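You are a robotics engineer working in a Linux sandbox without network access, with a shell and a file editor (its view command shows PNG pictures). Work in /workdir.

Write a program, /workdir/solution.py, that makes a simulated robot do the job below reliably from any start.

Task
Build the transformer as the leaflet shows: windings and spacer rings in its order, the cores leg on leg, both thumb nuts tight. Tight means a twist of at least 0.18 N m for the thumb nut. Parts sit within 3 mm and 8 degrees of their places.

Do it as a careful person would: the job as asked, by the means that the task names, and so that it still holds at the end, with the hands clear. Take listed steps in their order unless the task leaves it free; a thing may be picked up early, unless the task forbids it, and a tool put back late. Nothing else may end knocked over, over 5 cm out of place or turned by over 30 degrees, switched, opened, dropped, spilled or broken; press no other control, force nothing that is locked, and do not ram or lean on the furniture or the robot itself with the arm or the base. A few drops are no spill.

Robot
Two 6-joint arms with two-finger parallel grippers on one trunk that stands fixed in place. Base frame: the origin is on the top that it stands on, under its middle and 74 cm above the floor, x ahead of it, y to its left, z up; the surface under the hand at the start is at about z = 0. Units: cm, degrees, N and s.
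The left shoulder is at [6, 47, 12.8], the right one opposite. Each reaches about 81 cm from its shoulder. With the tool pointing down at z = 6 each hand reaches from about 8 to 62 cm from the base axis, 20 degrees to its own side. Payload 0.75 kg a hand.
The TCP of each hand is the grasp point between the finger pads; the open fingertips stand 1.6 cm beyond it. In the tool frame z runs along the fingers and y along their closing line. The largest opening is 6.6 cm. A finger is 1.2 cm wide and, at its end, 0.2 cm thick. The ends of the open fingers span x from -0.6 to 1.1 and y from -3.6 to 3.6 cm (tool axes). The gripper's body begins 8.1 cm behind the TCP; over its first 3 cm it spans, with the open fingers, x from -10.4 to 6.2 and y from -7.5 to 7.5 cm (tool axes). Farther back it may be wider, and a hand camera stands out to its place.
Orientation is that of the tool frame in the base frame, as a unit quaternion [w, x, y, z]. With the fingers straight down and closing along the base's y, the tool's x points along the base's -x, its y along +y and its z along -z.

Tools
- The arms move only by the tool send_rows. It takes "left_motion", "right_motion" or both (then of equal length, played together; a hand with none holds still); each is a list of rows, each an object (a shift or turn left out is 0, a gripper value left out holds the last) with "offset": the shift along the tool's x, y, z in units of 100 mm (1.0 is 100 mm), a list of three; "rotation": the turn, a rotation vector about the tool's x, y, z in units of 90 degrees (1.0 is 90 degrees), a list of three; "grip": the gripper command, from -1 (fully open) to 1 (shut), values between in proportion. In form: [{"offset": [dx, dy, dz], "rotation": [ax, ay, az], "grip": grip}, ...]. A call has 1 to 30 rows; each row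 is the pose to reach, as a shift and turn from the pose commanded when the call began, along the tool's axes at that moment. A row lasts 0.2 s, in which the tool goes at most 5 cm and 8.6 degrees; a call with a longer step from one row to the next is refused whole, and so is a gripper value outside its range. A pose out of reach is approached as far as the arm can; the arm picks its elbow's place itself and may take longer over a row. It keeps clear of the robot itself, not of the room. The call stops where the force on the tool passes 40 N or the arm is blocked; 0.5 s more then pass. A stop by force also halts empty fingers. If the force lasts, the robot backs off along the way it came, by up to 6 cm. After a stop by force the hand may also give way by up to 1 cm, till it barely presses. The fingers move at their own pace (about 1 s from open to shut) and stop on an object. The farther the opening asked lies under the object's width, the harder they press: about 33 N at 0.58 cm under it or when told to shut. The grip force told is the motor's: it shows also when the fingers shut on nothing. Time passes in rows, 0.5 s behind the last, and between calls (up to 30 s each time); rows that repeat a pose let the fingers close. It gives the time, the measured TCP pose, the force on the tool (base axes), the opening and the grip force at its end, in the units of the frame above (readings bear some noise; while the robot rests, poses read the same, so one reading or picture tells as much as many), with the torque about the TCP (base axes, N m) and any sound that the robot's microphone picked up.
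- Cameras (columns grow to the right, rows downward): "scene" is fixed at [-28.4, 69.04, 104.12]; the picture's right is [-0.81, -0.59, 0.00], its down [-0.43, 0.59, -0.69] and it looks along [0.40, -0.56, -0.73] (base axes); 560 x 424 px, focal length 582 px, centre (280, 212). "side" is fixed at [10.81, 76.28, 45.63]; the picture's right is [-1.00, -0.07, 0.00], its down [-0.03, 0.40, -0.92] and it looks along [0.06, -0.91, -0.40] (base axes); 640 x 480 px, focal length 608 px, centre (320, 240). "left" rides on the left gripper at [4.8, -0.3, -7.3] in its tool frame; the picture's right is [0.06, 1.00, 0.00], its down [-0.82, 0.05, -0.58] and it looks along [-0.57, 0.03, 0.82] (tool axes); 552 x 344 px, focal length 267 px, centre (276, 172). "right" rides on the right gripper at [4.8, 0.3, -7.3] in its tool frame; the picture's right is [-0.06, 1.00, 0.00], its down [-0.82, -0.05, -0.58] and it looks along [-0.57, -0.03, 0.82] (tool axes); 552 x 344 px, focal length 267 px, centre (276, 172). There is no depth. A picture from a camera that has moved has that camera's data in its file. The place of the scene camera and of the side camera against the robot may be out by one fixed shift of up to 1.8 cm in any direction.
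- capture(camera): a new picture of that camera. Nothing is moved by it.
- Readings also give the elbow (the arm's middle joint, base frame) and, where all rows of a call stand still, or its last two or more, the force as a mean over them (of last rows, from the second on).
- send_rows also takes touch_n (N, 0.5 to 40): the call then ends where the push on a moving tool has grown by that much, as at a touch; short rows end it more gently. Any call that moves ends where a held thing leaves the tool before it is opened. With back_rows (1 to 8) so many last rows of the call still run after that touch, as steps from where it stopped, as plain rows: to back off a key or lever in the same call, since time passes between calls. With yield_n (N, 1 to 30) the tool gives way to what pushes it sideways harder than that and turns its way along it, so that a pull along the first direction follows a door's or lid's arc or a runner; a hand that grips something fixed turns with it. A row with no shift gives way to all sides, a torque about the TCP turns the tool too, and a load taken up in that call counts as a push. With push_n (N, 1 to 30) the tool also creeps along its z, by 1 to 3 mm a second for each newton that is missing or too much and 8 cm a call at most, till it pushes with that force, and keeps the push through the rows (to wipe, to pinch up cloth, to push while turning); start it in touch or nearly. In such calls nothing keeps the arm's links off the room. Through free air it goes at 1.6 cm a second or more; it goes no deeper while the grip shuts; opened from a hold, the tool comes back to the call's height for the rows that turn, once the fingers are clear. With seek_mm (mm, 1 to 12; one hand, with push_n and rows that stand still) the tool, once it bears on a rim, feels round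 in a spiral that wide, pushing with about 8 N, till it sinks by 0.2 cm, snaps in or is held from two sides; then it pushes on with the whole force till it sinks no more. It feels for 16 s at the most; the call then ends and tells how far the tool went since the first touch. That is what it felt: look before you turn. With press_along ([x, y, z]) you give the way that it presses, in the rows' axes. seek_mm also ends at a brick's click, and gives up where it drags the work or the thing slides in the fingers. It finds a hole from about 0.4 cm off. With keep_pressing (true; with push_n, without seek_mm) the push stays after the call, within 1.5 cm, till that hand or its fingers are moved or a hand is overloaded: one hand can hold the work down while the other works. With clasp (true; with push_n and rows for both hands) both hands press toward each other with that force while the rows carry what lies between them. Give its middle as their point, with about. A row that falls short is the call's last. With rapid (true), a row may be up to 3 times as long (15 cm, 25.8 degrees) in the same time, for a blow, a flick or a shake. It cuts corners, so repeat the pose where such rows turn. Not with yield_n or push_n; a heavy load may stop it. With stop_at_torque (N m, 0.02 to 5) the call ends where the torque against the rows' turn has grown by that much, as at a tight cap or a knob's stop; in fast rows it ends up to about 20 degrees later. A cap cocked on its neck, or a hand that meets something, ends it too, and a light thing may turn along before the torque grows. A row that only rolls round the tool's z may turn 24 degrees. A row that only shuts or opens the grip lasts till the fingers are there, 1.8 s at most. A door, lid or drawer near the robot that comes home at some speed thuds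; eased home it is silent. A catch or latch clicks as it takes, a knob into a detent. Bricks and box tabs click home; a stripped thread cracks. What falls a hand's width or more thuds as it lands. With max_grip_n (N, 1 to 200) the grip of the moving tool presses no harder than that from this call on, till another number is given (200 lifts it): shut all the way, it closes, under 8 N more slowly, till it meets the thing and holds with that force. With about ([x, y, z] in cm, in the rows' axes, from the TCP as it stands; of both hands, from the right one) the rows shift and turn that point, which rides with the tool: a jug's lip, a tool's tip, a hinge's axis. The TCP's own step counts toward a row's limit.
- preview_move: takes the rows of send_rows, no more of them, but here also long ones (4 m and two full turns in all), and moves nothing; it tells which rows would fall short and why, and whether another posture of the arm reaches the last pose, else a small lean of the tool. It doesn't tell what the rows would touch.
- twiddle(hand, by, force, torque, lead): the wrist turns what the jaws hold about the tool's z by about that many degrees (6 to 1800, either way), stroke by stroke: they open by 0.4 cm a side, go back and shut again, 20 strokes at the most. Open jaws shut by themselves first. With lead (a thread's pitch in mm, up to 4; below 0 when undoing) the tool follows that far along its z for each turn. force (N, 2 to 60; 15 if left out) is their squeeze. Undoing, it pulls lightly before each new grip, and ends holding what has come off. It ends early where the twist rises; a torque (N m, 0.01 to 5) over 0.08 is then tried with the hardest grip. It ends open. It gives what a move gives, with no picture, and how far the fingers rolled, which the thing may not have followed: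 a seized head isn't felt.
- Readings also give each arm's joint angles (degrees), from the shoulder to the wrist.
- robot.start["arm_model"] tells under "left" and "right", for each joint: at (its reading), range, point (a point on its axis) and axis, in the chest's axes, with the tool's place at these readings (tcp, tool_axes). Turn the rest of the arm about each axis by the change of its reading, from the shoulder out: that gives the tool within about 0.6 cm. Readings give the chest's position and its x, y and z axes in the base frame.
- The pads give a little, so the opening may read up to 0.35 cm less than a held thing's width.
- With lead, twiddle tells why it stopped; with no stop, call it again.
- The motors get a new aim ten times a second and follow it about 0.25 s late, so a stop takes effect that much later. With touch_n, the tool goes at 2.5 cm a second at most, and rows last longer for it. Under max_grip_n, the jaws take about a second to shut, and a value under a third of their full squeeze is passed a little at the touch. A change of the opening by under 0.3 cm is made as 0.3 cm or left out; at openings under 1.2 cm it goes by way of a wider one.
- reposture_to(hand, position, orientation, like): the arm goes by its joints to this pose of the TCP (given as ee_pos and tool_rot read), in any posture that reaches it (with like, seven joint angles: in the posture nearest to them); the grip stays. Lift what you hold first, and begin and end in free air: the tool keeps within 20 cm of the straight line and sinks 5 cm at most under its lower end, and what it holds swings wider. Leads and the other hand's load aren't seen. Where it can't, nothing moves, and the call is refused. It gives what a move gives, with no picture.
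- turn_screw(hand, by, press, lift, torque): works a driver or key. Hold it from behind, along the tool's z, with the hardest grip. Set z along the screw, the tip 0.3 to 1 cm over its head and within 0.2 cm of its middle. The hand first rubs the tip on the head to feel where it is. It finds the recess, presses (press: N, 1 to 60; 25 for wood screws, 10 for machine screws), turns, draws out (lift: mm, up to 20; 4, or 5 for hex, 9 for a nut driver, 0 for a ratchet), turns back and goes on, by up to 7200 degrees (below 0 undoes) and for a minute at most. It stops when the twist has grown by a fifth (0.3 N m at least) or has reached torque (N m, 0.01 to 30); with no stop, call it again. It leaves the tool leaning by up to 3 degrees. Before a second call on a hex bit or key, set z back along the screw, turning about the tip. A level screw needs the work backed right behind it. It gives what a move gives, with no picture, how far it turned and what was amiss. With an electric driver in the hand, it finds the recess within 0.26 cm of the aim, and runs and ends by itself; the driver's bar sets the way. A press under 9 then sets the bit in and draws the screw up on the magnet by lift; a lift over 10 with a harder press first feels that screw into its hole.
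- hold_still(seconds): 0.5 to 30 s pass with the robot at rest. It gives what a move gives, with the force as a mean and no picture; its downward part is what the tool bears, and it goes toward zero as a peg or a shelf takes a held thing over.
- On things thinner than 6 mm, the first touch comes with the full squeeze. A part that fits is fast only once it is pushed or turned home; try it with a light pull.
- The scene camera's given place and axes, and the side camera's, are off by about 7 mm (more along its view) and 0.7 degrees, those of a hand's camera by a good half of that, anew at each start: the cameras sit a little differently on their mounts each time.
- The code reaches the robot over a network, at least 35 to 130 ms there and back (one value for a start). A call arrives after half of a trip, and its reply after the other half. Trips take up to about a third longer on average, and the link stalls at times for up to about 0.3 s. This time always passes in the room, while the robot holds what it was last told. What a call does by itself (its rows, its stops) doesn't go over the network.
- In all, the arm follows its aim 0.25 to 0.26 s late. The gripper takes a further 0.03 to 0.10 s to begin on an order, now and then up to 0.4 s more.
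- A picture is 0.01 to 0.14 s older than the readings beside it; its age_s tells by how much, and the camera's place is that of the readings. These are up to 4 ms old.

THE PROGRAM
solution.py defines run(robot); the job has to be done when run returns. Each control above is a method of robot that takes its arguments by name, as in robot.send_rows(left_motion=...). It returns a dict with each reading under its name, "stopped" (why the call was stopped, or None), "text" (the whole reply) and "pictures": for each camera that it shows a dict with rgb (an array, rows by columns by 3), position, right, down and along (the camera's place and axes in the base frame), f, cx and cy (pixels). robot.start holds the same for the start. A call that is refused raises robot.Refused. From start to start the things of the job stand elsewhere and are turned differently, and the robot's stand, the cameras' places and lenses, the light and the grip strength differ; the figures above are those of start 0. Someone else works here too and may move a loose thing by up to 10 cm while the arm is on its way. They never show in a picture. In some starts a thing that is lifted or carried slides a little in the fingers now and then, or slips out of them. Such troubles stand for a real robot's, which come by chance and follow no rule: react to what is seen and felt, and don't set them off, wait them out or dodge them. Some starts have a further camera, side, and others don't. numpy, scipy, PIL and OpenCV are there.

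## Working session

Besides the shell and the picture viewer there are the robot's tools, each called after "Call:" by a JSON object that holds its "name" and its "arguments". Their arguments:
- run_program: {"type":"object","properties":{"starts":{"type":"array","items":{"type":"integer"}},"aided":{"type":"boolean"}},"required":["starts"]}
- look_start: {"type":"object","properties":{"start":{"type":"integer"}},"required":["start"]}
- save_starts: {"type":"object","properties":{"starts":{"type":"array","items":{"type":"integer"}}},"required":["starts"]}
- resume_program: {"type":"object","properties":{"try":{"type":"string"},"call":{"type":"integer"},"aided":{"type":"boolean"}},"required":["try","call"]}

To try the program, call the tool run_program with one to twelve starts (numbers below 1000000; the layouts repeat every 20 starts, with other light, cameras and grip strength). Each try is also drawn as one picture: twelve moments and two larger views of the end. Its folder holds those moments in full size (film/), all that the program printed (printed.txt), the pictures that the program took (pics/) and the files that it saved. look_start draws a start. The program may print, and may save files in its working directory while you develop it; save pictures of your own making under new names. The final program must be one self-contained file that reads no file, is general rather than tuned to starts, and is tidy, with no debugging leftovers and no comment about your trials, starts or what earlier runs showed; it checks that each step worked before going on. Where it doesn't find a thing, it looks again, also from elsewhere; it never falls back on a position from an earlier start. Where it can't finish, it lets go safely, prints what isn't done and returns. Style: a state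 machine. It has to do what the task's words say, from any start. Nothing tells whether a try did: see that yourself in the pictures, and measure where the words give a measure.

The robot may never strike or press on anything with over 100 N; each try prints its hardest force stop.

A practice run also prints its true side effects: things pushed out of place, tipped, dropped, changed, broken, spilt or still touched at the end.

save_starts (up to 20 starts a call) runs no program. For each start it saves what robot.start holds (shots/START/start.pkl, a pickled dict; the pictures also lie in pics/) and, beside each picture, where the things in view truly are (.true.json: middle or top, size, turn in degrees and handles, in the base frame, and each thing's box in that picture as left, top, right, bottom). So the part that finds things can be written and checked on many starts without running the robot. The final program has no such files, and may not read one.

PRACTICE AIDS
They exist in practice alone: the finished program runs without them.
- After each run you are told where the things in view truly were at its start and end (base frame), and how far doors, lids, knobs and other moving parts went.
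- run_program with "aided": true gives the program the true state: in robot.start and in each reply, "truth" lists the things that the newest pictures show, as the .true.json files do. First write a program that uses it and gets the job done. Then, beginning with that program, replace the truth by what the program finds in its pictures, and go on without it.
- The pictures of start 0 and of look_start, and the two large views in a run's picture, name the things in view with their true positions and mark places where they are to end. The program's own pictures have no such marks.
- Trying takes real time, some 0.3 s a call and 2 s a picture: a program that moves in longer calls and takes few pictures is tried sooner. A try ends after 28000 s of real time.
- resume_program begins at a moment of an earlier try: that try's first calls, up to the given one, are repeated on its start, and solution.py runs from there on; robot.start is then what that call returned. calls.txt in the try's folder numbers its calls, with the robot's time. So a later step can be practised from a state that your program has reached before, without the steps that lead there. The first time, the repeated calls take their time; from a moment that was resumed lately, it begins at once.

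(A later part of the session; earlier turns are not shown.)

```bash
cd /workdir && cat src/g_bench.py src/g_lost.py src/z_dev.py build.py
```

```text
# ---------------------------------------------------------------- what stands where

class Thing:
    """A loose part. On the ribbed rest, the x of its place runs along the ribs."""

    def __init__(self, shape, place, view=None):
        self.shape, self.on_rest, self.inspected = shape, False, False
        if shape.reversible and place[2, 2] < 0:
            place = place @ shape.over
        if lean(place) < 6 * DEG:
            self.on_rest = abs(place[2, 3] - REST_TOP) < 0.4 and shape.bore == SPACER.bore and view is not None
            yaw = rib_direction(view, place[:3, 3]) if self.on_rest else yaw_of(place)
            place = pose(rot_z(yaw) @ (np.eye(3) if place[2, 2] > 0 else DOWN), place[:3, 3])
        elif shape.is_round:
            place = place @ pose(rot_z(math.atan2(place[2, 1], place[2, 0])))
        gap = shape.lowest(place) - REST_TOP * self.on_rest
        self.place = shifted(place, -UP * gap * (gap < 0.4))

    @property
    def middle(self):
        return apply(self.place, self.shape.middle)

    def take_as(self, shape):
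        """One core is the other one turned over."""
        if shape in CORES and self.shape in CORES and shape is not self.shape:
            self.shape, self.place = shape, self.place @ shape.over


def standing(sighting):
    """The thing in a sighting that stands upright on the bench or on the rest."""
    seen = seen_at(sighting)
    z = REST_TOP if seen[2, 3] > REST_TOP / 2 and sighting.shape in (RED, SPACER) else 0.0
    return Thing(sighting.shape, levelled(shifted(seen, along_sight(sighting.view, seen[:3, 3], z) - seen[:3, 3]), z), sighting.view)


def along_sight(view, point, z):
    """The point at height z that lies on the line of sight to another."""
    ray = point - view.camera[:3, 3]
    return point + ray * (z - point[2]) / ray[2]


def rib_direction(view, middle):
    x, y = np.mgrid[-4.5:4.5:0.1, -4.5:4.5:0.1]
    pixels = view.project(apply(inv(view.camera), np.dstack([x, y, 0 * x]) + middle))
    along_x, along_y = np.gradient(cv2.GaussianBlur(np.log(sample(view.image, pixels).mean(2) + 10), (0, 0), 1))
    used = (grown(view.shows(pixels), -3) > 0) & (np.abs(np.hypot(x, y) - 3.6) < 0.9)
    slope = (along_x + 1j * along_y)[used]
    return np.angle(np.sum(slope ** 2 / (np.abs(slope) + 0.02))) / 2 + math.pi / 2


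def candidates(views, shape, z, bench):
    """Sightings of a part that stands at height z, gathered by place."""
    found, groups = [s for view in views for s in part_sightings(view, shape, z, bench.may_hold)], []
    for sighting in sorted(found, key=lambda s: -s.score):
        near = [group for group in groups if apart(seen_at(group[0]), seen_at(sighting)) < 2.5]
        if near:
            near[0].append(sighting)
        else:
            groups.append([sighting])
    return groups


def merit(group):
    return 0.8 * group[0].score + 0.2 * (group[1].score if len(group) > 1 else 0.4)


def take_stock(views, base, bench):
    """Gives each part of the leaflet the place that suits it best."""
    groups = [group for shape in set(LEAFLET_ORDER) for group in candidates(views, shape, REST_TOP * (shape in (RED, SPACER)), bench)
              if merit(group) > 0.4 and BASE.outside(*(inv(base) @ seen_at(group[0]))[:2, 3]) > 0.5]
    cores = [[group for group in groups if group[0].shape is shape] for shape in CORES]
    pairs = [pair for pair in itertools.product(*cores) if apart(seen_at(pair[0][0]), seen_at(pair[1][0])) > 2.5]
    best_pair = list(max(pairs, key=lambda pair: merit(pair[0]) + merit(pair[1]), default=()))
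    chosen, wanted = [], list(LEAFLET_ORDER)
    for group in best_pair + sorted(groups, key=merit, reverse=True):
        if group[0].shape in wanted and all(apart(seen_at(group[0]), seen_at(other[0])) > 2.5 for other in chosen):
            wanted.remove(group[0].shape)
            chosen.append(group)
    return chosen


def cells(points):
    index = np.rint((points[..., :2] - GRID[0, 0]) / CELL).astype(int)
    index = np.clip(index, 0, np.array(GRID.shape[:2]) - 1)
    return index[..., 0], index[..., 1]


def distances(place):
    return np.hypot(GRID[..., 0] - place[0], GRID[..., 1] - place[1])


def footprint(shape, place):
    """How far each cell of the grid lies outside a shape."""
    local = (GRID - place[:2, 3]) @ place[:2, :2]
    return shape.outside(local[..., 0], local[..., 1])


def top_of(shape, place):
    """The cells of the grid around a shape, and the height of its top there."""
    corners = apply(place, [(x, y, z) for x in (-shape.length, shape.length) for y in (-shape.width, shape.width)
                            for z in (0, shape.height)])
    window = tuple(slice(index.min(), index.max() + 1) for index in cells(corners))
    eye = pose(DOWN, place[:3, 3] * (1, 1, 0) + UP * 1000)
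    rays = apply(inv(eye), np.dstack([GRID[window], 0 * GRID[window][..., 0]]).reshape(-1, 3)) / 1000
    return window, np.maximum(1000 - shape.cast(inv(eye) @ place, rays)[0], 0).reshape(GRID[window].shape[:2])


class Bench:
    """A height map of everything that the hands have to keep clear of."""

    LEAFLET_SLOPE, CLUTTER, WALL = 2.9, 6.0, 60.0
    MAST = [((0, 0), 3.3, 10.0), ((-1, 0), 2.3, WALL), ((-5, 0), 3.0, WALL)]

    def __init__(self, views):
        bare = np.zeros(GRID.shape[:2], bool)
        for view in views:
            top, seen = from_above(view, view.colours['bench'], 0)
            bare |= seen & (cv2.blur(top, (3, 3)) > 0.5)
        _, labels, sizes, _ = cv2.connectedComponentsWithStats(grown(grown(bare, -2), 2))
        self.floor = labels == 1 + sizes[1:, cv2.CC_STAT_AREA].argmax()
        self.rest = self.over_base = self.over_studs = np.zeros_like(bare)
        self.base = self.heights = self.tight = self.near = self.loose = None

    @property
    def foot(self):
        """Where the bare bench ends ahead, for each y. The leaflets lean back from there."""
        return BENCH_X[-1 - self.floor[::-1].argmax(0)] - np.where(self.floor.any(0), 0.5, 99)

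    def may_hold(self, shape, place):
        """A part lies amid bare bench, or on the rest that does."""
        on_rest, circle = place[2, 3] > 0, np.linspace(0, 2 * math.pi, 40, endpoint=False)
        around = [np.c_[np.cos(circle) * (shape.length + gap), np.sin(circle) * (shape.width + gap), 0 * circle]
                  for gap in ((3, 4.5) if on_rest else (1.5, 2.5))]
        bare = self.floor[cells(apply(place, np.vstack(around)))].mean()
        return bare > (0.2 if on_rest else 0.62) and place[0, 3] < self.foot[cells(place[:3, 3])[1]]

    def credit(self, shape, place):
        """How likely a pose is for a stray part: borne by something, and on or amid bench that was bare at first."""
        at = cells(apply(place, shape.points))
        bare = (self.floor | self.rest & (GRID[..., 0] < self.foot))[at].mean()
        bearer = STUD_TOP if self.over_base[at].any() else REST_TOP * self.rest[at].any()
        return (max(ramp(bare, 0.0, 0.6), 0.8 if self.may_hold(shape, levelled(place)) else 0.3)
                * max(ramp(shape.lowest(place) - bearer, 1.3, 0.5), 0.3))

    def account_for(self, base, things):
        """What the base and the parts cover is bench too, once they are gone."""
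        self.floor |= footprint(BASE, base) < 1.5
        for thing in things:
            self.floor |= (footprint(thing.shape, thing.place) < 1.5) & (thing.place[2, 2] == 1)
        self.rest = np.any([distances(t.place[:2, 3]) < 13 for t in things if t.on_rest] + [self.rest], axis=0)

    def raise_map(self, base, scene, shoulders):
        heights = np.where(self.floor, 0.0, np.where(self.rest, 0.5, self.CLUTTER))
        heights = np.where(GRID[..., 0] > self.foot, self.LEAFLET_SLOPE * (GRID[..., 0] - self.foot), heights)
        heights[~self.floor & ((GRID[..., 0] > 58) | (np.abs(GRID[..., 1]) > 54) & (GRID[..., 0] > 18))] = self.WALL
        for place, radius, height in self.MAST + [(shoulder, 8, 18.0) for shoulder in shoulders]:
            heights = np.maximum(heights, (distances(place) < radius) * height)
        for shape, place in scene:
            window, top = top_of(shape, place)
            heights[window] = np.maximum(heights[window], top)
        self.base, self.over_base, self.heights = base, footprint(BASE, base) < 0.8, heights.astype(np.float32)
        self.over_studs = np.any([distances(apply(base, (x, 0, 0))) < 1.3 for x in (-STUD_X, STUD_X)], axis=0)
        self.tight, self.near, self.loose = [
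            cv2.dilate(self.heights, cv2.getStructuringElement(cv2.MORPH_ELLIPSE, (n, n))) for n in (5, 11, 15)]

    def risk(self, points):
        """0 where points keep well clear, up to 1 where they come close, and infinite where they touch."""
        at, z = cells(points), np.maximum(points[:, 2], 0.55)
        if (z < self.tight[at]).any():
            return math.inf
        return float((z < self.loose[at]).any()) / 2 + float(((z < self.loose[at] + 1.5) & (self.loose[at] > 3)).any()) / 2


# ---------------------------------------------------------------- finding a part that has fallen

Location = collections.namedtuple('Location', 'score place sighting')
CAMERA_SLOP = np.linalg.inv(info(0.08, 0.08, 0.08, 0.5, 0.5, 0.5))


def heaps(views, shape, bench, scene):
    """Spots where the pictures agree on the part's colour and nothing known has it, with their strength."""
    size, layers, levels = min(shape.width, 1.4) / CELL, [], (0.9, 2.5, 4.5, 6.5, 9)
    possible = grown(bench.floor | bench.rest, 8) > 0
    likenesses = [view.colours[shape.colour] * (1 - grown(np.any(
        [view.hidden] + [view.covered(other, at) for other, at in view.among(scene)
                         if other.colour == shape.colour and apart(view.camera @ at, bench.base) > 6], axis=0), 3))
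                  for view in views]
    for z in levels:
        tops = [from_above(view, likeness.astype(np.float32), z) for view, likeness in zip(views, likenesses)]
        mean = (sum(top * seen for top, seen in tops) / (sum(seen for _, seen in tops) + 0.3)).astype(np.float32)
        blob = cv2.GaussianBlur(mean, (0, 0), size) - cv2.GaussianBlur(mean, (0, 0), 2.5 * size)
        layers.append(blob * possible * ((bench.loose > z - 1.8) & bench.over_base | (z < 2)))
    best, level = np.max(layers, axis=0), np.argmax(layers, axis=0)
    found = np.argwhere((best > 0.03) & (best == cv2.dilate(best, np.ones((21, 21), np.uint8))))
    return [(best[a, b], np.r_[GRID[a, b], levels[level[a, b]]]) for a, b in found]


def likely_spots(views, shape, bench, scene, near, done):
    """Where to try a lost part's middle: where it seems to stand upright, then where its colour heaps up."""
    groups = [group for z in (0.0, REST_TOP)[:1 + shape.is_round] for group in candidates(views, shape, z, bench)]
    spots = [apply(seen_at(group[0]), shape.middle) for group in sorted(groups, key=merit, reverse=True) if merit(group) > 0.5]
    spots += [spot for _, spot in sorted(heaps(views, shape, bench, scene), key=lambda heap: -heap[0] / (20 + flat(heap[1] - near)))]
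    fresh = []
    for spot in spots:
        if all(np.linalg.norm((spot - other) * (1, 1, 0.7)) > 1.5 for other in done + fresh):
            fresh.append(spot)
    return fresh


@functools.lru_cache(None)
def orientations(shape):
    """The ways in which a part may have come to lie."""
    if shape.is_round:
        return [rot_z(yaw) @ rot_y(tilt) for tilt in np.arange(0, 91 if shape.reversible else 181, 15) * DEG
                for yaw in np.linspace(0, 2 * math.pi, 1 + round(22 * math.sin(tilt)), endpoint=False)]
    faces = [np.eye(3), rot_x(90 * DEG)] + [DOWN, rot_y(90 * DEG)] * (shape is not BAR)
    leans = [np.eye(3)] + [turn(side * 22 * DEG) for turn in (rot_x, rot_y) for side in (-1, 1)]
    return [rot_z(yaw) @ tilt @ face for face in faces for tilt in leans
            for yaw in np.arange(0, 360 if face is faces[1] and shape is not BAR else 180, 40 / shape.length) * DEG]


def fit_to_all(views, shape, place, scene):
    """Fits one pose of a part to pictures from several sides."""
    others, size = [view.among(scene) for view in views], 1 / shape.length
    for shift, turn, reaches in ((1.0, 25 * size, (4, 2.5, 2)), (0.3, 12 * size, (3, 2)), (0.1, 3 * size, (2.5, 2))):
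        starts = [inv(view.camera) @ place for view in views]
        if shift > 0.2:
            starts = [view.slide(shape, [T], math.ceil(shift * view.f / max(T[2, 3], 8)), near)[0]
                      for view, T, near in zip(views, starts, others)]
        fits = [view.fit(shape, T, info(*[shift] * 3, *[turn] * 3), near, reaches)
                for view, T, near in zip(views, starts, others)]
        weights = [fit.support ** 4 * fit.information @ np.linalg.inv(np.eye(6) + CAMERA_SLOP @ fit.information)
                   for fit in fits]
        pull = sum(W @ untwist(inv(place) @ view.camera @ fit.pose) for W, view, fit in zip(weights, views, fits))
        place = place @ twist(np.linalg.solve(sum(weights) + info(2, 2, 2, 30, 30, 30), pull))
    return weigh(shape, place, [judge(view, shape, fit, near) for view, fit, near in zip(views, fits, others)])


def weigh(shape, place, sightings):
    amounts = np.array([s.fit.amount for s in sightings])
    score = (amounts / (amounts.sum() + 1e-9)) @ [s.score for s in sightings] * ramp(amounts.sum(), 10, 50)
    return Location(score * ramp(shape.lowest(place), -1.5, -0.4), place, max(sightings, key=lambda s: s.score))


def level_if_alike(views, shape, found, scene):
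    """A part that seems to lean a little is taken to lie level, if the pictures bear that out nearly as well."""
    if found.place is None or not 3 * DEG < lean(found.place) < 25 * DEG:
        return found
    axis = np.cross(found.place[:3, 2], UP) * np.sign(found.place[2, 2])
    place = turned(found.place, rot(axis / np.linalg.norm(axis) * lean(found.place)), shape.middle)
    level = weigh(shape, place, [sight_part(view, shape, place, 0, 0.3, view.among(scene)) for view in views])
    say(' level? %.2f %.2f %.0f' % (level.score, found.score, lean(found.place) / DEG))  #DEV
    return level if level.score > 0.93 * found.score else found


def around(middle, shape, scene):
    """What of a scene is near enough to hide some of a part."""
    return [(other, place) for other, place in scene if flat(place[:3, 3] - middle) < other.length + shape.length + 4]


def locate(views, shape, middle, scene):
    """The pose of a part whose middle is near this point, in whatever way it lies."""
    scene = around(middle, shape, scene)
    ball = middle + shape.length * np.vstack([np.eye(3), -np.eye(3)])
    shown = [(view.shows(view.project(apply(inv(view.camera), ball))).mean() - 0.01 * flat(view.camera[:3, 3] - middle), view)
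             for view in views]
    views = [view for share, view in sorted(shown, key=lambda item: -item[0])[:4] if share > 0.3]
    guesses = []
    for view in views[:2]:
        eye, others = inv(view.camera), view.among(scene)
        starts = [eye @ pose(R, middle - R @ shape.middle) for R in orientations(shape)]
        starts = view.slide(shape, starts, math.ceil(max(1.3, 0.6 * shape.length) * view.f / apply(eye, middle)[2]))
        fits = [view.fit(shape, T, info(1, 1, 1, 12, 12, 12), others, (4, 2.5, 2)) for T in starts[:12]]
        sightings = sorted([judge(view, shape, fit, others) for fit in fits], key=lambda s: -s.score)
        guesses += [seen_at(s) for k, s in enumerate(sightings) if s.score > 0.12 and
                    not any(same_way(shape, s.fit.pose, better.fit.pose) for better in sightings[:k])][:4]
    twins = [apply(place, other.middle) for other, place in scene if other.colour == shape.colour]
    found = [fit_to_all(views, shape, guess, scene) for guess in guesses]
    best = max([location for location in found
                if all(np.linalg.norm(apply(location.place, shape.middle) - twin) > 1 for twin in twins)],
               key=lambda location: location.score, default=Location(0, None, None))
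    return level_if_alike(views, shape, best, scene)


def same_way(shape, A, B, by=8 * DEG):
    """Whether two poses of a part have the same look, but for their places."""
    R = A[:3, :3].T @ B[:3, :3]
    return ((abs(R[2, 2]) if shape.reversible else R[2, 2]) > math.cos(by)
            and (shape.is_round or abs(R[0, 0]) > math.cos(by)))


import pickle, time, os, glob
np.set_printoptions(precision=2, suppress=True, linewidth=200)
CALLS = [0]
def say(*a):
    with open('log.txt', 'a') as f: print(*a, file=f)
def log_move(arm, reply, cut, astray):
    odd = [l for l in reply['text'].split('\n') if not l.startswith(('left_', 'right_', 'clock', 'chest', 'stopped')) and 'joints allow' not in l]
    if odd: say('   ?', odd)
    if cut or astray: say('   !', arm.side, 'astray' if astray else '', reply['stopped'], [l for l in reply['text'].split('\n') if 'reach' in l or 'leant' in l])
def log_play(arm, start, path, command, heading, learn):
    with open('plays.pkl', 'ab') as f: pickle.dump((CALLS[0], arm.side, start, np.array(path), command, heading, learn, arm.q, arm.leads(arm.q), arm.width, arm.reply[arm.side + '_force']), f)
def draw(v,items,scale=3,crop=True,gamma=.7):
    im=cv2.resize(((v.rgb[:,:,::-1]/255.)**gamma*255).astype(np.uint8),None,fx=scale,fy=scale,interpolation=cv2.INTER_CUBIC);A=[]
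    for k,(sh,T,*o) in enumerate(items):
        E=v.edges(sh,T,o[0] if o else ())
        for p in E.pixels: cv2.circle(im,tuple(np.rint(((p+.5)*scale-.5)*16).astype(int)),int(5*scale),[(0,255,0),(255,0,255),(255,255,0)][k%3],-1,cv2.LINE_AA,4)
        A.append(E.pixels)
    A=np.vstack(A) if A else []
    if crop and len(A):
        a=np.maximum((A.min(0)-12)*scale,0).astype(int);b=((A.max(0)+12)*scale).astype(int);im=im[a[1]:b[1],a[0]:b[0]]
    return im
class Pk(pickle.Pickler):
    def persistent_id(self, o):
        if isinstance(o, Counted): return 'robot'
        if isinstance(o, (type, Shape)):
            return next((k for k, v in globals().items() if v is o), None)
        if isinstance(o, View) and self.lean:
            for k in ('colours', 'grain'): o.__dict__.pop(k, None)
    lean = True
def dump(o, f):
    with open(f, 'wb') as h: Pk(h).dump(o)
def load(f, robot=None):
    class Un(pickle.Unpickler):
        def persistent_load(self, k): return robot if k == 'robot' else globals()[k]
    return Un(open(f, 'rb')).load()
class Counted:
    def __init__(self, robot): self._r = robot; self.start = robot.start; self.Refused = robot.Refused
    def __getattr__(self, k):
        f = getattr(self._r, k)
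        def g(**a):
            CALLS[0] += 1
            r = f(**a)
            if 'truth' in r and k == 'capture': TRUTH[:] = r['truth']
            return r
        return g
TRUTH = []
NOTES = [0]
def note(label, view, items):
    t0 = time.process_time(); NOTES[0] += 1; os.makedirs('n', exist_ok=True)
    v = copy.copy(view); v.image = None
    dump((v, items, list(TRUTH)), 'n/%03d_%s.pkl' % (NOTES[0], label))
def note_all(label, views, shape, place, scene):
    NOTES[0] += 1; os.makedirs('n', exist_ok=True); V = [copy.copy(v) for v in views]
    for v in V: v.image = None
    dump((V, shape, place, scene, list(TRUTH)), 'n/%03d_%s.all' % (NOTES[0], label))
def snapshot(job, state):
    say('[%d] %s' % (CALLS[0], state.__name__))
    os.makedirs('s', exist_ok=True)
    if state.__name__ not in ('calibrate', 'stock', 'choose', 'recover', 'search', 'approach'): return
    if state.__name__ in ('calibrate', 'stock'): dump((job, state.__name__), 's/%d.pkl' % CALLS[0])
    else:
        j = copy.copy(job); j.views = []
        if job.bench is not None:
            j.bench = copy.copy(job.bench); j.bench.heights = j.bench.tight = j.bench.loose = j.bench.near = None
        dump((j, state.__name__), 's/%d_%s.pkl' % (CALLS[0], state.__name__))
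RESUME = None
def resumed(robot, job, state):
    robot = Counted(robot)
    if RESUME:
        job, name = load(RESUME, robot); CALLS[0] = int(os.path.basename(RESUME).split('_')[0].split('.')[0])
        if job.bench is not None: job.map_without(job.thing if job.held is not None else None)
        return job, getattr(job, name)
    job = Job(robot)
    return job, job.survey
import sys,glob,re,os
# usage: build.py [final] [extra file]
final='final' in sys.argv
out=''
for f in sorted(glob.glob('src/*.py')):
    if final and 'z_dev' in f: continue
    out+=open(f).read()
for f in sys.argv[1:]:
    if f.endswith('.pkl'): out+='\nRESUME=%r\n'%os.path.abspath(f)
    if f.endswith('.py'): out+='\n\n'+open(f).read()
if final: out=''.join(l for l in out.splitlines(True) if '#DEV' not in l)
out=out.replace('  #FINAL','') if final else ''.join(l for l in out.splitlines(True) if '#FINAL' not in l)
open('solution.py','w').write(out.rstrip()+'\n')
compile(out,'solution.py','exec');print(len(out.splitlines()),'lines')
```

```bash
cd /workdir && cat src/a_geom.py src/c_shapes.py; du -sh runs/* | sort -h | tail -30; ls dev
```

```text
import collections
import copy
import functools
import itertools
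import math

import cv2
import numpy as np
from scipy.spatial.transform import Rotation

DEG = math.pi / 180
DOWN = np.diag([-1.0, 1.0, -1.0])
UP = np.array([0.0, 0.0, 1.0])


# ---------------------------------------------------------------- rigid motions

def rot(v):
    angle = math.sqrt(v[0] ** 2 + v[1] ** 2 + v[2] ** 2)
    if angle < 1e-12:
        return np.eye(3)
    k = np.array([[0, -v[2], v[1]], [v[2], 0, -v[0]], [-v[1], v[0], 0]]) / angle
    return np.eye(3) + math.sin(angle) * k + (1 - math.cos(angle)) * k @ k


def rot_x(a):
    return rot([a, 0, 0])


def rot_y(a):
    return rot([0, a, 0])


def rot_z(a):
    return rot([0, 0, a])


def rotvec(R):
    return Rotation.from_matrix(R).as_rotvec()


def pose(R=None, p=(0, 0, 0)):
    T = np.eye(4)
    if R is not None:
        T[:3, :3] = R
    T[:3, 3] = p
    return T


def inv(T):
    return pose(T[:3, :3].T, -T[:3, :3].T @ T[:3, 3])


def apply(T, points):
    return np.asarray(points) @ T[:3, :3].T + T[:3, 3]


def twist(x):
    return pose(rot(x[3:6]), x[:3])


def untwist(T):
    return np.r_[T[:3, 3], rotvec(T[:3, :3])]


def shifted(T, by):
    return pose(T[:3, :3], T[:3, 3] + by)


def at_height(T, z):
    return pose(T[:3, :3], (T[0, 3], T[1, 3], z))


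def yaw_of(T):
    return math.atan2(-T[0, 1], T[1, 1])


def wrap(angle, period=2 * math.pi):
    return (angle + period / 2) % period - period / 2


def tilt_of(T):
    return math.acos(max(-1.0, min(1.0, T[2, 2])))


def lean(T):
    return min(tilt_of(T), math.pi - tilt_of(T))


def turned(T, R, point):
    """T, turned by R (outer axes) about one of its own points."""
    return pose(R @ T[:3, :3], apply(T, point) - R @ T[:3, :3] @ point)


def flat(v):
    return math.hypot(v[0], v[1])


def apart(A, B):
    return flat(A[:3, 3] - B[:3, 3])


def info(*sigmas):
    """Information matrix of a pose from three spreads in cm and three in degrees."""
    return np.diag((np.array(sigmas, float) * [1, 1, 1, DEG, DEG, DEG]) ** -2)


def in_axes(information, R):
    both = np.kron(np.eye(2), R)
    return both.T @ information @ both


def hand_pose(p, yaw=0.0, pitch=0.0):
    return pose(rot_z(yaw) @ DOWN @ rot_y(pitch), p)


class Trouble(Exception):
    """A step did not work out; the state machine decides what to do about it."""




# ---------------------------------------------------------------- shapes of the things (cm)

class Shape:
    """A body of prisms and tubes, with sample points on its edges. Its origin is at its foot."""

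    def __init__(self, name, size, colour=None, bore=None, step=0.22, reversible=False):
        self.name, self.colour, self.bore, self.step = name, colour, bore, step
        self.length, self.width, self.height = size[0] / 2, size[1] / 2, size[2]
        self.is_round, self.reversible = bore is not None, reversible
        self.middle, self.over = UP * self.height / 2, pose(DOWN, UP * self.height)
        self.prisms, self.tubes = [], []
        self.points, self.tangents = np.zeros((0, 3)), np.zeros((0, 3))

    def outside(self, x, y):
        """How far points lie outside the footprint."""
        if self.is_round:
            return np.hypot(x, y) - self.width
        return np.maximum(np.abs(x) - self.length, np.abs(y) - self.width)

    def lowest(self, T):
        return apply(T, self.points)[:, 2].min()

    def add_edge(self, points, tangents):
        self.points = np.vstack([self.points, points])
        self.tangents = np.vstack([self.tangents, tangents])

    def line(self, a, b):
        a, b = np.array(a, float), np.array(b, float)
        length = np.linalg.norm(b - a)
        n = max(2, round(length / self.step))
        self.add_edge(a + np.outer((np.arange(n) + 0.5) / n, b - a), np.tile((b - a) / length, (n, 1)))

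    def outline(self, corners):
        for k, corner in enumerate(corners):
            self.line(corners[k - 1], corner)

    def cage(self, first, second):
        self.outline(first)
        self.outline(second)
        for a, b in zip(first, second):
            self.line(a, b)

    def prism(self, corners, z0, z1, material=1, edges=True):
        corners = np.array(corners, float)
        sides = np.roll(corners, -1, 0) - corners
        normals = np.c_[sides[:, 1], -sides[:, 0]] / np.linalg.norm(sides, axis=1)[:, None]
        walls = np.c_[normals, np.zeros(len(normals)), (normals * corners).sum(1)]
        self.prisms.append((np.r_[walls, [[0, 0, 1, z1], [0, 0, -1, -z0]]], material))
        if edges:
            self.cage([(*c, z0) for c in corners], [(*c, z1) for c in corners])

    def box(self, xs, ys, zs, material=1, edges=False):
        (x0, x1), (y0, y1) = sorted(xs), sorted(ys)
        self.prism([(x0, y0), (x1, y0), (x1, y1), (x0, y1)], *sorted(zs), material, edges)

    def tube(self, x, inner, outer, z0, z1, material=1, rims=(0, 1)):
        self.tubes.append((x, inner, outer, z0, z1, material))
        for z, r in itertools.product([(z0, z1)[k] for k in rims], (inner, outer)):
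            if r:
                a = np.linspace(0, 2 * math.pi, max(16, round(2 * math.pi * r / self.step)), endpoint=False)
                self.add_edge(np.c_[x + r * np.cos(a), r * np.sin(a), np.full(len(a), z)],
                              np.c_[-np.sin(a), np.cos(a), 0 * a])

    def edges(self, eye):
        """Edge points and their tangents, with the flanks of the tubes as seen from eye."""
        points, tangents = [self.points], [self.tangents]
        for x, _, r, z0, z1, _ in self.tubes:
            n, to_eye = max(1, round((z1 - z0) / self.step)), eye[:2] - (x, 0)
            for side in (-1, 1):
                a = math.atan2(to_eye[1], to_eye[0]) + side * math.acos(min(1.0, r / (flat(to_eye) + 1e-9)))
                heights = z0 + (np.arange(n) + 0.5) / n * (z1 - z0)
                points.append(np.c_[np.full(n, x + r * math.cos(a)), np.full(n, r * math.sin(a)), heights])
                tangents.append(np.tile(UP, (n, 1)))
        return np.vstack(points), np.vstack(tangents)

    def cast(self, T, rays):
        """Depth and material that camera rays meet, the shape standing at T in the camera's frame."""
        eye, rays = inv(T)[:3, 3], rays @ T[:3, :3]
        depth, met = np.full(len(rays), np.inf), np.zeros(len(rays), int)

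        def note(enter, leave, material):
            nearer = (enter < leave) & (enter < depth)
            depth[nearer], met[nearer] = enter[nearer], material

        with np.errstate(divide='ignore', invalid='ignore'):
            for planes, material in self.prisms:
                slope = planes[:, :3] @ rays.T + 1e-12
                t = (planes[:, 3] - planes[:, :3] @ eye)[:, None] / slope
                note(np.where(slope < 0, t, 0).max(0), np.where(slope > 0, t, np.inf).min(0), material)
            for x, inner, outer, z0, z1, material in self.tubes:
                origin, level = eye[:2] - (x, 0), rays[:, 0] ** 2 + rays[:, 1] ** 2 + 1e-12
                middle = -(rays[:, :2] @ origin) / level
                square = middle ** 2 - origin @ origin / level
                ends = (np.array([[z0], [z1]]) - eye[2]) / rays[:, 2]
                half, bore = np.sqrt(square + outer ** 2 / level), np.sqrt(square + inner ** 2 / level)
                enter = np.maximum(np.maximum(ends.min(0), middle - half), 0)
                enter = np.where(np.abs(enter - middle) < bore, middle + bore, enter)
                note(enter, np.minimum(ends.max(0), middle + half), material)
        return depth, met


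class Assembly:
    """Shapes that stand together, fitted to a picture as one body."""

    step = 0.25

    def __init__(self, members):
        self.members = members

    def edges(self, eye):
        found = [(at, *shape.edges(apply(inv(at), eye))) for shape, at in self.members]
        return (np.vstack([apply(at, points) for at, points, _ in found]),
                np.vstack([tangents @ at[:3, :3].T for at, _, tangents in found]))

    def cast(self, T, rays):
        depth, met = np.full(len(rays), np.inf), np.zeros(len(rays), int)
        for k, (shape, at) in enumerate(self.members):
            reach, material = shape.cast(T @ at, rays)
            nearer = reach < depth
            depth[nearer], met[nearer] = reach[nearer], material[nearer] + 4 * k
        return depth, met


PLATE_TOP, POCKET_TOP, STUD_X, PILLAR_TOP, STUD_TOP, REST_TOP = 0.8, 1.3, 5.0, 7.08, 8.78, 1.4
YOKE, FLANGE = 0.8, 0.17


def rectangle(x, y, z):
    return [(-x, -y, z), (x, -y, z), (x, y, z), (-x, y, z)]


def base_shape():
    shape = Shape('base', (14.34, 8.33, STUD_TOP), step=0.3)
    shape.box((-7.17, 7.17), (-4.165, 4.165), (PLATE_TOP - 0.01, PLATE_TOP))
    shape.outline(rectangle(7.17, 4.165, PLATE_TOP))
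    for x, y in ((3.075, 1.18), (3.425, 1.52)):
        shape.cage(rectangle(x, y, PLATE_TOP), rectangle(x, y, POCKET_TOP))
    for s in (-1, 1):
        shape.box((s * 3.075, s * 3.425), (-1.52, 1.52), (PLATE_TOP, POCKET_TOP), 2)
        shape.box((-3.425, 3.425), (s * 1.18, s * 1.52), (PLATE_TOP, POCKET_TOP), 2)
        hexagon = [(s * STUD_X + 0.577 * math.cos(k * 60 * DEG), 0.577 * math.sin(k * 60 * DEG)) for k in range(6)]
        shape.prism(hexagon, PLATE_TOP, PILLAR_TOP, 3)
        shape.tube(s * STUD_X, 0, 0.29, PILLAR_TOP, STUD_TOP - 0.1, 3, ())
        shape.tube(s * STUD_X, 0, 0.2, STUD_TOP - 0.1, STUD_TOP, 3, (1,))
    return shape


def core_shape(name, legs_up):
    shape = Shape(name, (6, 2.194, 3.08), 'dark')
    foot, yoke, leg, top = [z if legs_up else 3.08 - z for z in (0, YOKE, 2.96, 3.08)]
    shape.box((-3, 3), (-1.097, 1.097), (foot, yoke))
    for s in (-1, 1):
        shape.box((s * 2.275, s * 3), (-1.097, 1.097), (yoke, top))
    shape.tube(0, 0, 1.078, *sorted((yoke, leg)))
    side = [(-3, foot), (3, foot), (3, top), (2.275, top), (2.275, yoke), (-2.275, yoke), (-2.275, top), (-3, top)]
    shape.cage([(x, -1.097, z) for x, z in side], [(x, 1.097, z) for x, z in side])
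    return shape


def former_shape():
    shape = Shape('coil former', (4.2, 4.2, 4.4), 'brown', 0)
    shape.tube(0, 1.125, 1.36, FLANGE, 4.4)
    shape.tube(0, 1.125, 2.1, 0, FLANGE)
    return shape


def ring_shape(name, colour, height):
    shape = Shape(name, (4.2, 4.2, height), colour, 1.41, reversible=True)
    shape.tube(0, 1.41, 2.1, 0, height - min(0.08, 0.1 * height))
    return shape


def nut_shape():
    shape = Shape('thumb nut', (2.5, 2.5, 1.3), 'brass', 0.32, step=0.16)
    shape.tube(0, 0.318, 1.2, 1.2, 1.3, rims=(1,))
    shape.tube(0, 0, 1.255, 0.45, 1.2)
    shape.tube(0, 0.34, 0.72, 0, 0.45, rims=(0,))
    return shape


def bar_shape():
    shape = Shape('clamp bar', (11.5, 1.96, 0.9), 'steel', reversible=True)
    shape.box((-4.27, 4.27), (-0.98, 0.98), (0, 0.9), edges=True)
    for s in (-1, 1):
        shape.tube(s * STUD_X, 0.4, 0.76, 0, 0.9)
    return shape


BASE, FORMER, BAR, NUT = base_shape(), former_shape(), bar_shape(), nut_shape()
CORES = LOWER_CORE, UPPER_CORE = core_shape('lower core', True), core_shape('upper core', False)
COPPER = ring_shape('copper winding', 'copper', 1.4)
TAPED = ring_shape('taped winding', 'yellow', 1.1)
RED = ring_shape('red winding', 'red', 0.8)
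SPACER = ring_shape('spacer ring', 'white', 0.4)
POCKET = Shape('pocket', (6.85, 3.04, POCKET_TOP - PLATE_TOP))
LEAFLET_ORDER = (LOWER_CORE, FORMER, COPPER, SPACER, TAPED, SPACER, RED, UPPER_CORE, BAR, NUT, NUT)
14M	runs/019_start14
16M	runs/003_start12
18M	runs/013_start4
21M	runs/022_start38
28M	runs/020_start14
44M	runs/022_start20
44M	runs/022_start24
48M	runs/022_start36
59M	runs/026_start54
64M	runs/026_start40
73M	runs/026_start45
100M	runs/026_start51
107M	runs/026_start44
119M	runs/027_start73
122M	runs/026_start53
127M	runs/026_start56
128M	runs/027_start78
136M	runs/027_start65
145M	runs/024_start16
146M	runs/027_start71
153M	runs/024_start4
162M	runs/024_start18
176M	runs/024_start5
182M	runs/027_start74
188M	runs/027_start64
198M	runs/025_start36
204M	runs/027_start76
218M	runs/025_start25
225M	runs/026_start58
277M	runs/027_start60
a.png
an1.py
b.png
base.py
cal0.pkl
cal1.pkl
cal10.pkl
cal11.pkl
cal12.pkl
cal13.pkl
cal14.pkl
cal15.pkl
cal16.pkl
cal17.pkl
cal18.pkl
cal19.pkl
cal2.pkl
cal3.pkl
cal4.pkl
cal5.pkl
cal6.pkl
cal7.pkl
cal8.pkl
cal9.pkl
data.py
fing.pkl
fing.py
fit_clamp_bar.pkl
fit_coil_former.pkl
fit_ferrite_core.pkl
fit_red_winding.pkl
fit_spacer_ring.pkl
fit_taped_winding.pkl
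fit_thumb_nut.pkl
fit_transformer_base.pkl
g_bar_c.png
g_base_t.png
g_core_f.png
g_former_c.png
g_nut_t.png
g_ring_s.png
g_winding_r.png
g_winding_t.png
geo.py
kerr.py
kfit.py
kin.py
lg
lib.py
mont.py
mot.py
plot.py
shapes.py
show.py
st0.pkl
st1.pkl
st10.pkl
st11.pkl
st12.pkl
st13.pkl
st14.pkl
st15.pkl
st16.pkl
st17.pkl
st18.pkl
st19.pkl
st2.pkl
st3.pkl
st4.pkl
st5.pkl
st6.pkl
st7.pkl
st8.pkl
st9.pkl
stocked_026_start40.pkl
stocked_026_start44.pkl
stocked_026_start45.pkl
stocked_026_start51.pkl
stocked_026_start53.pkl
stocked_026_start54.pkl
stocked_026_start56.pkl
stocked_026_start58.pkl
tlost.py
tplan.py
trk.py
zoom.py
```

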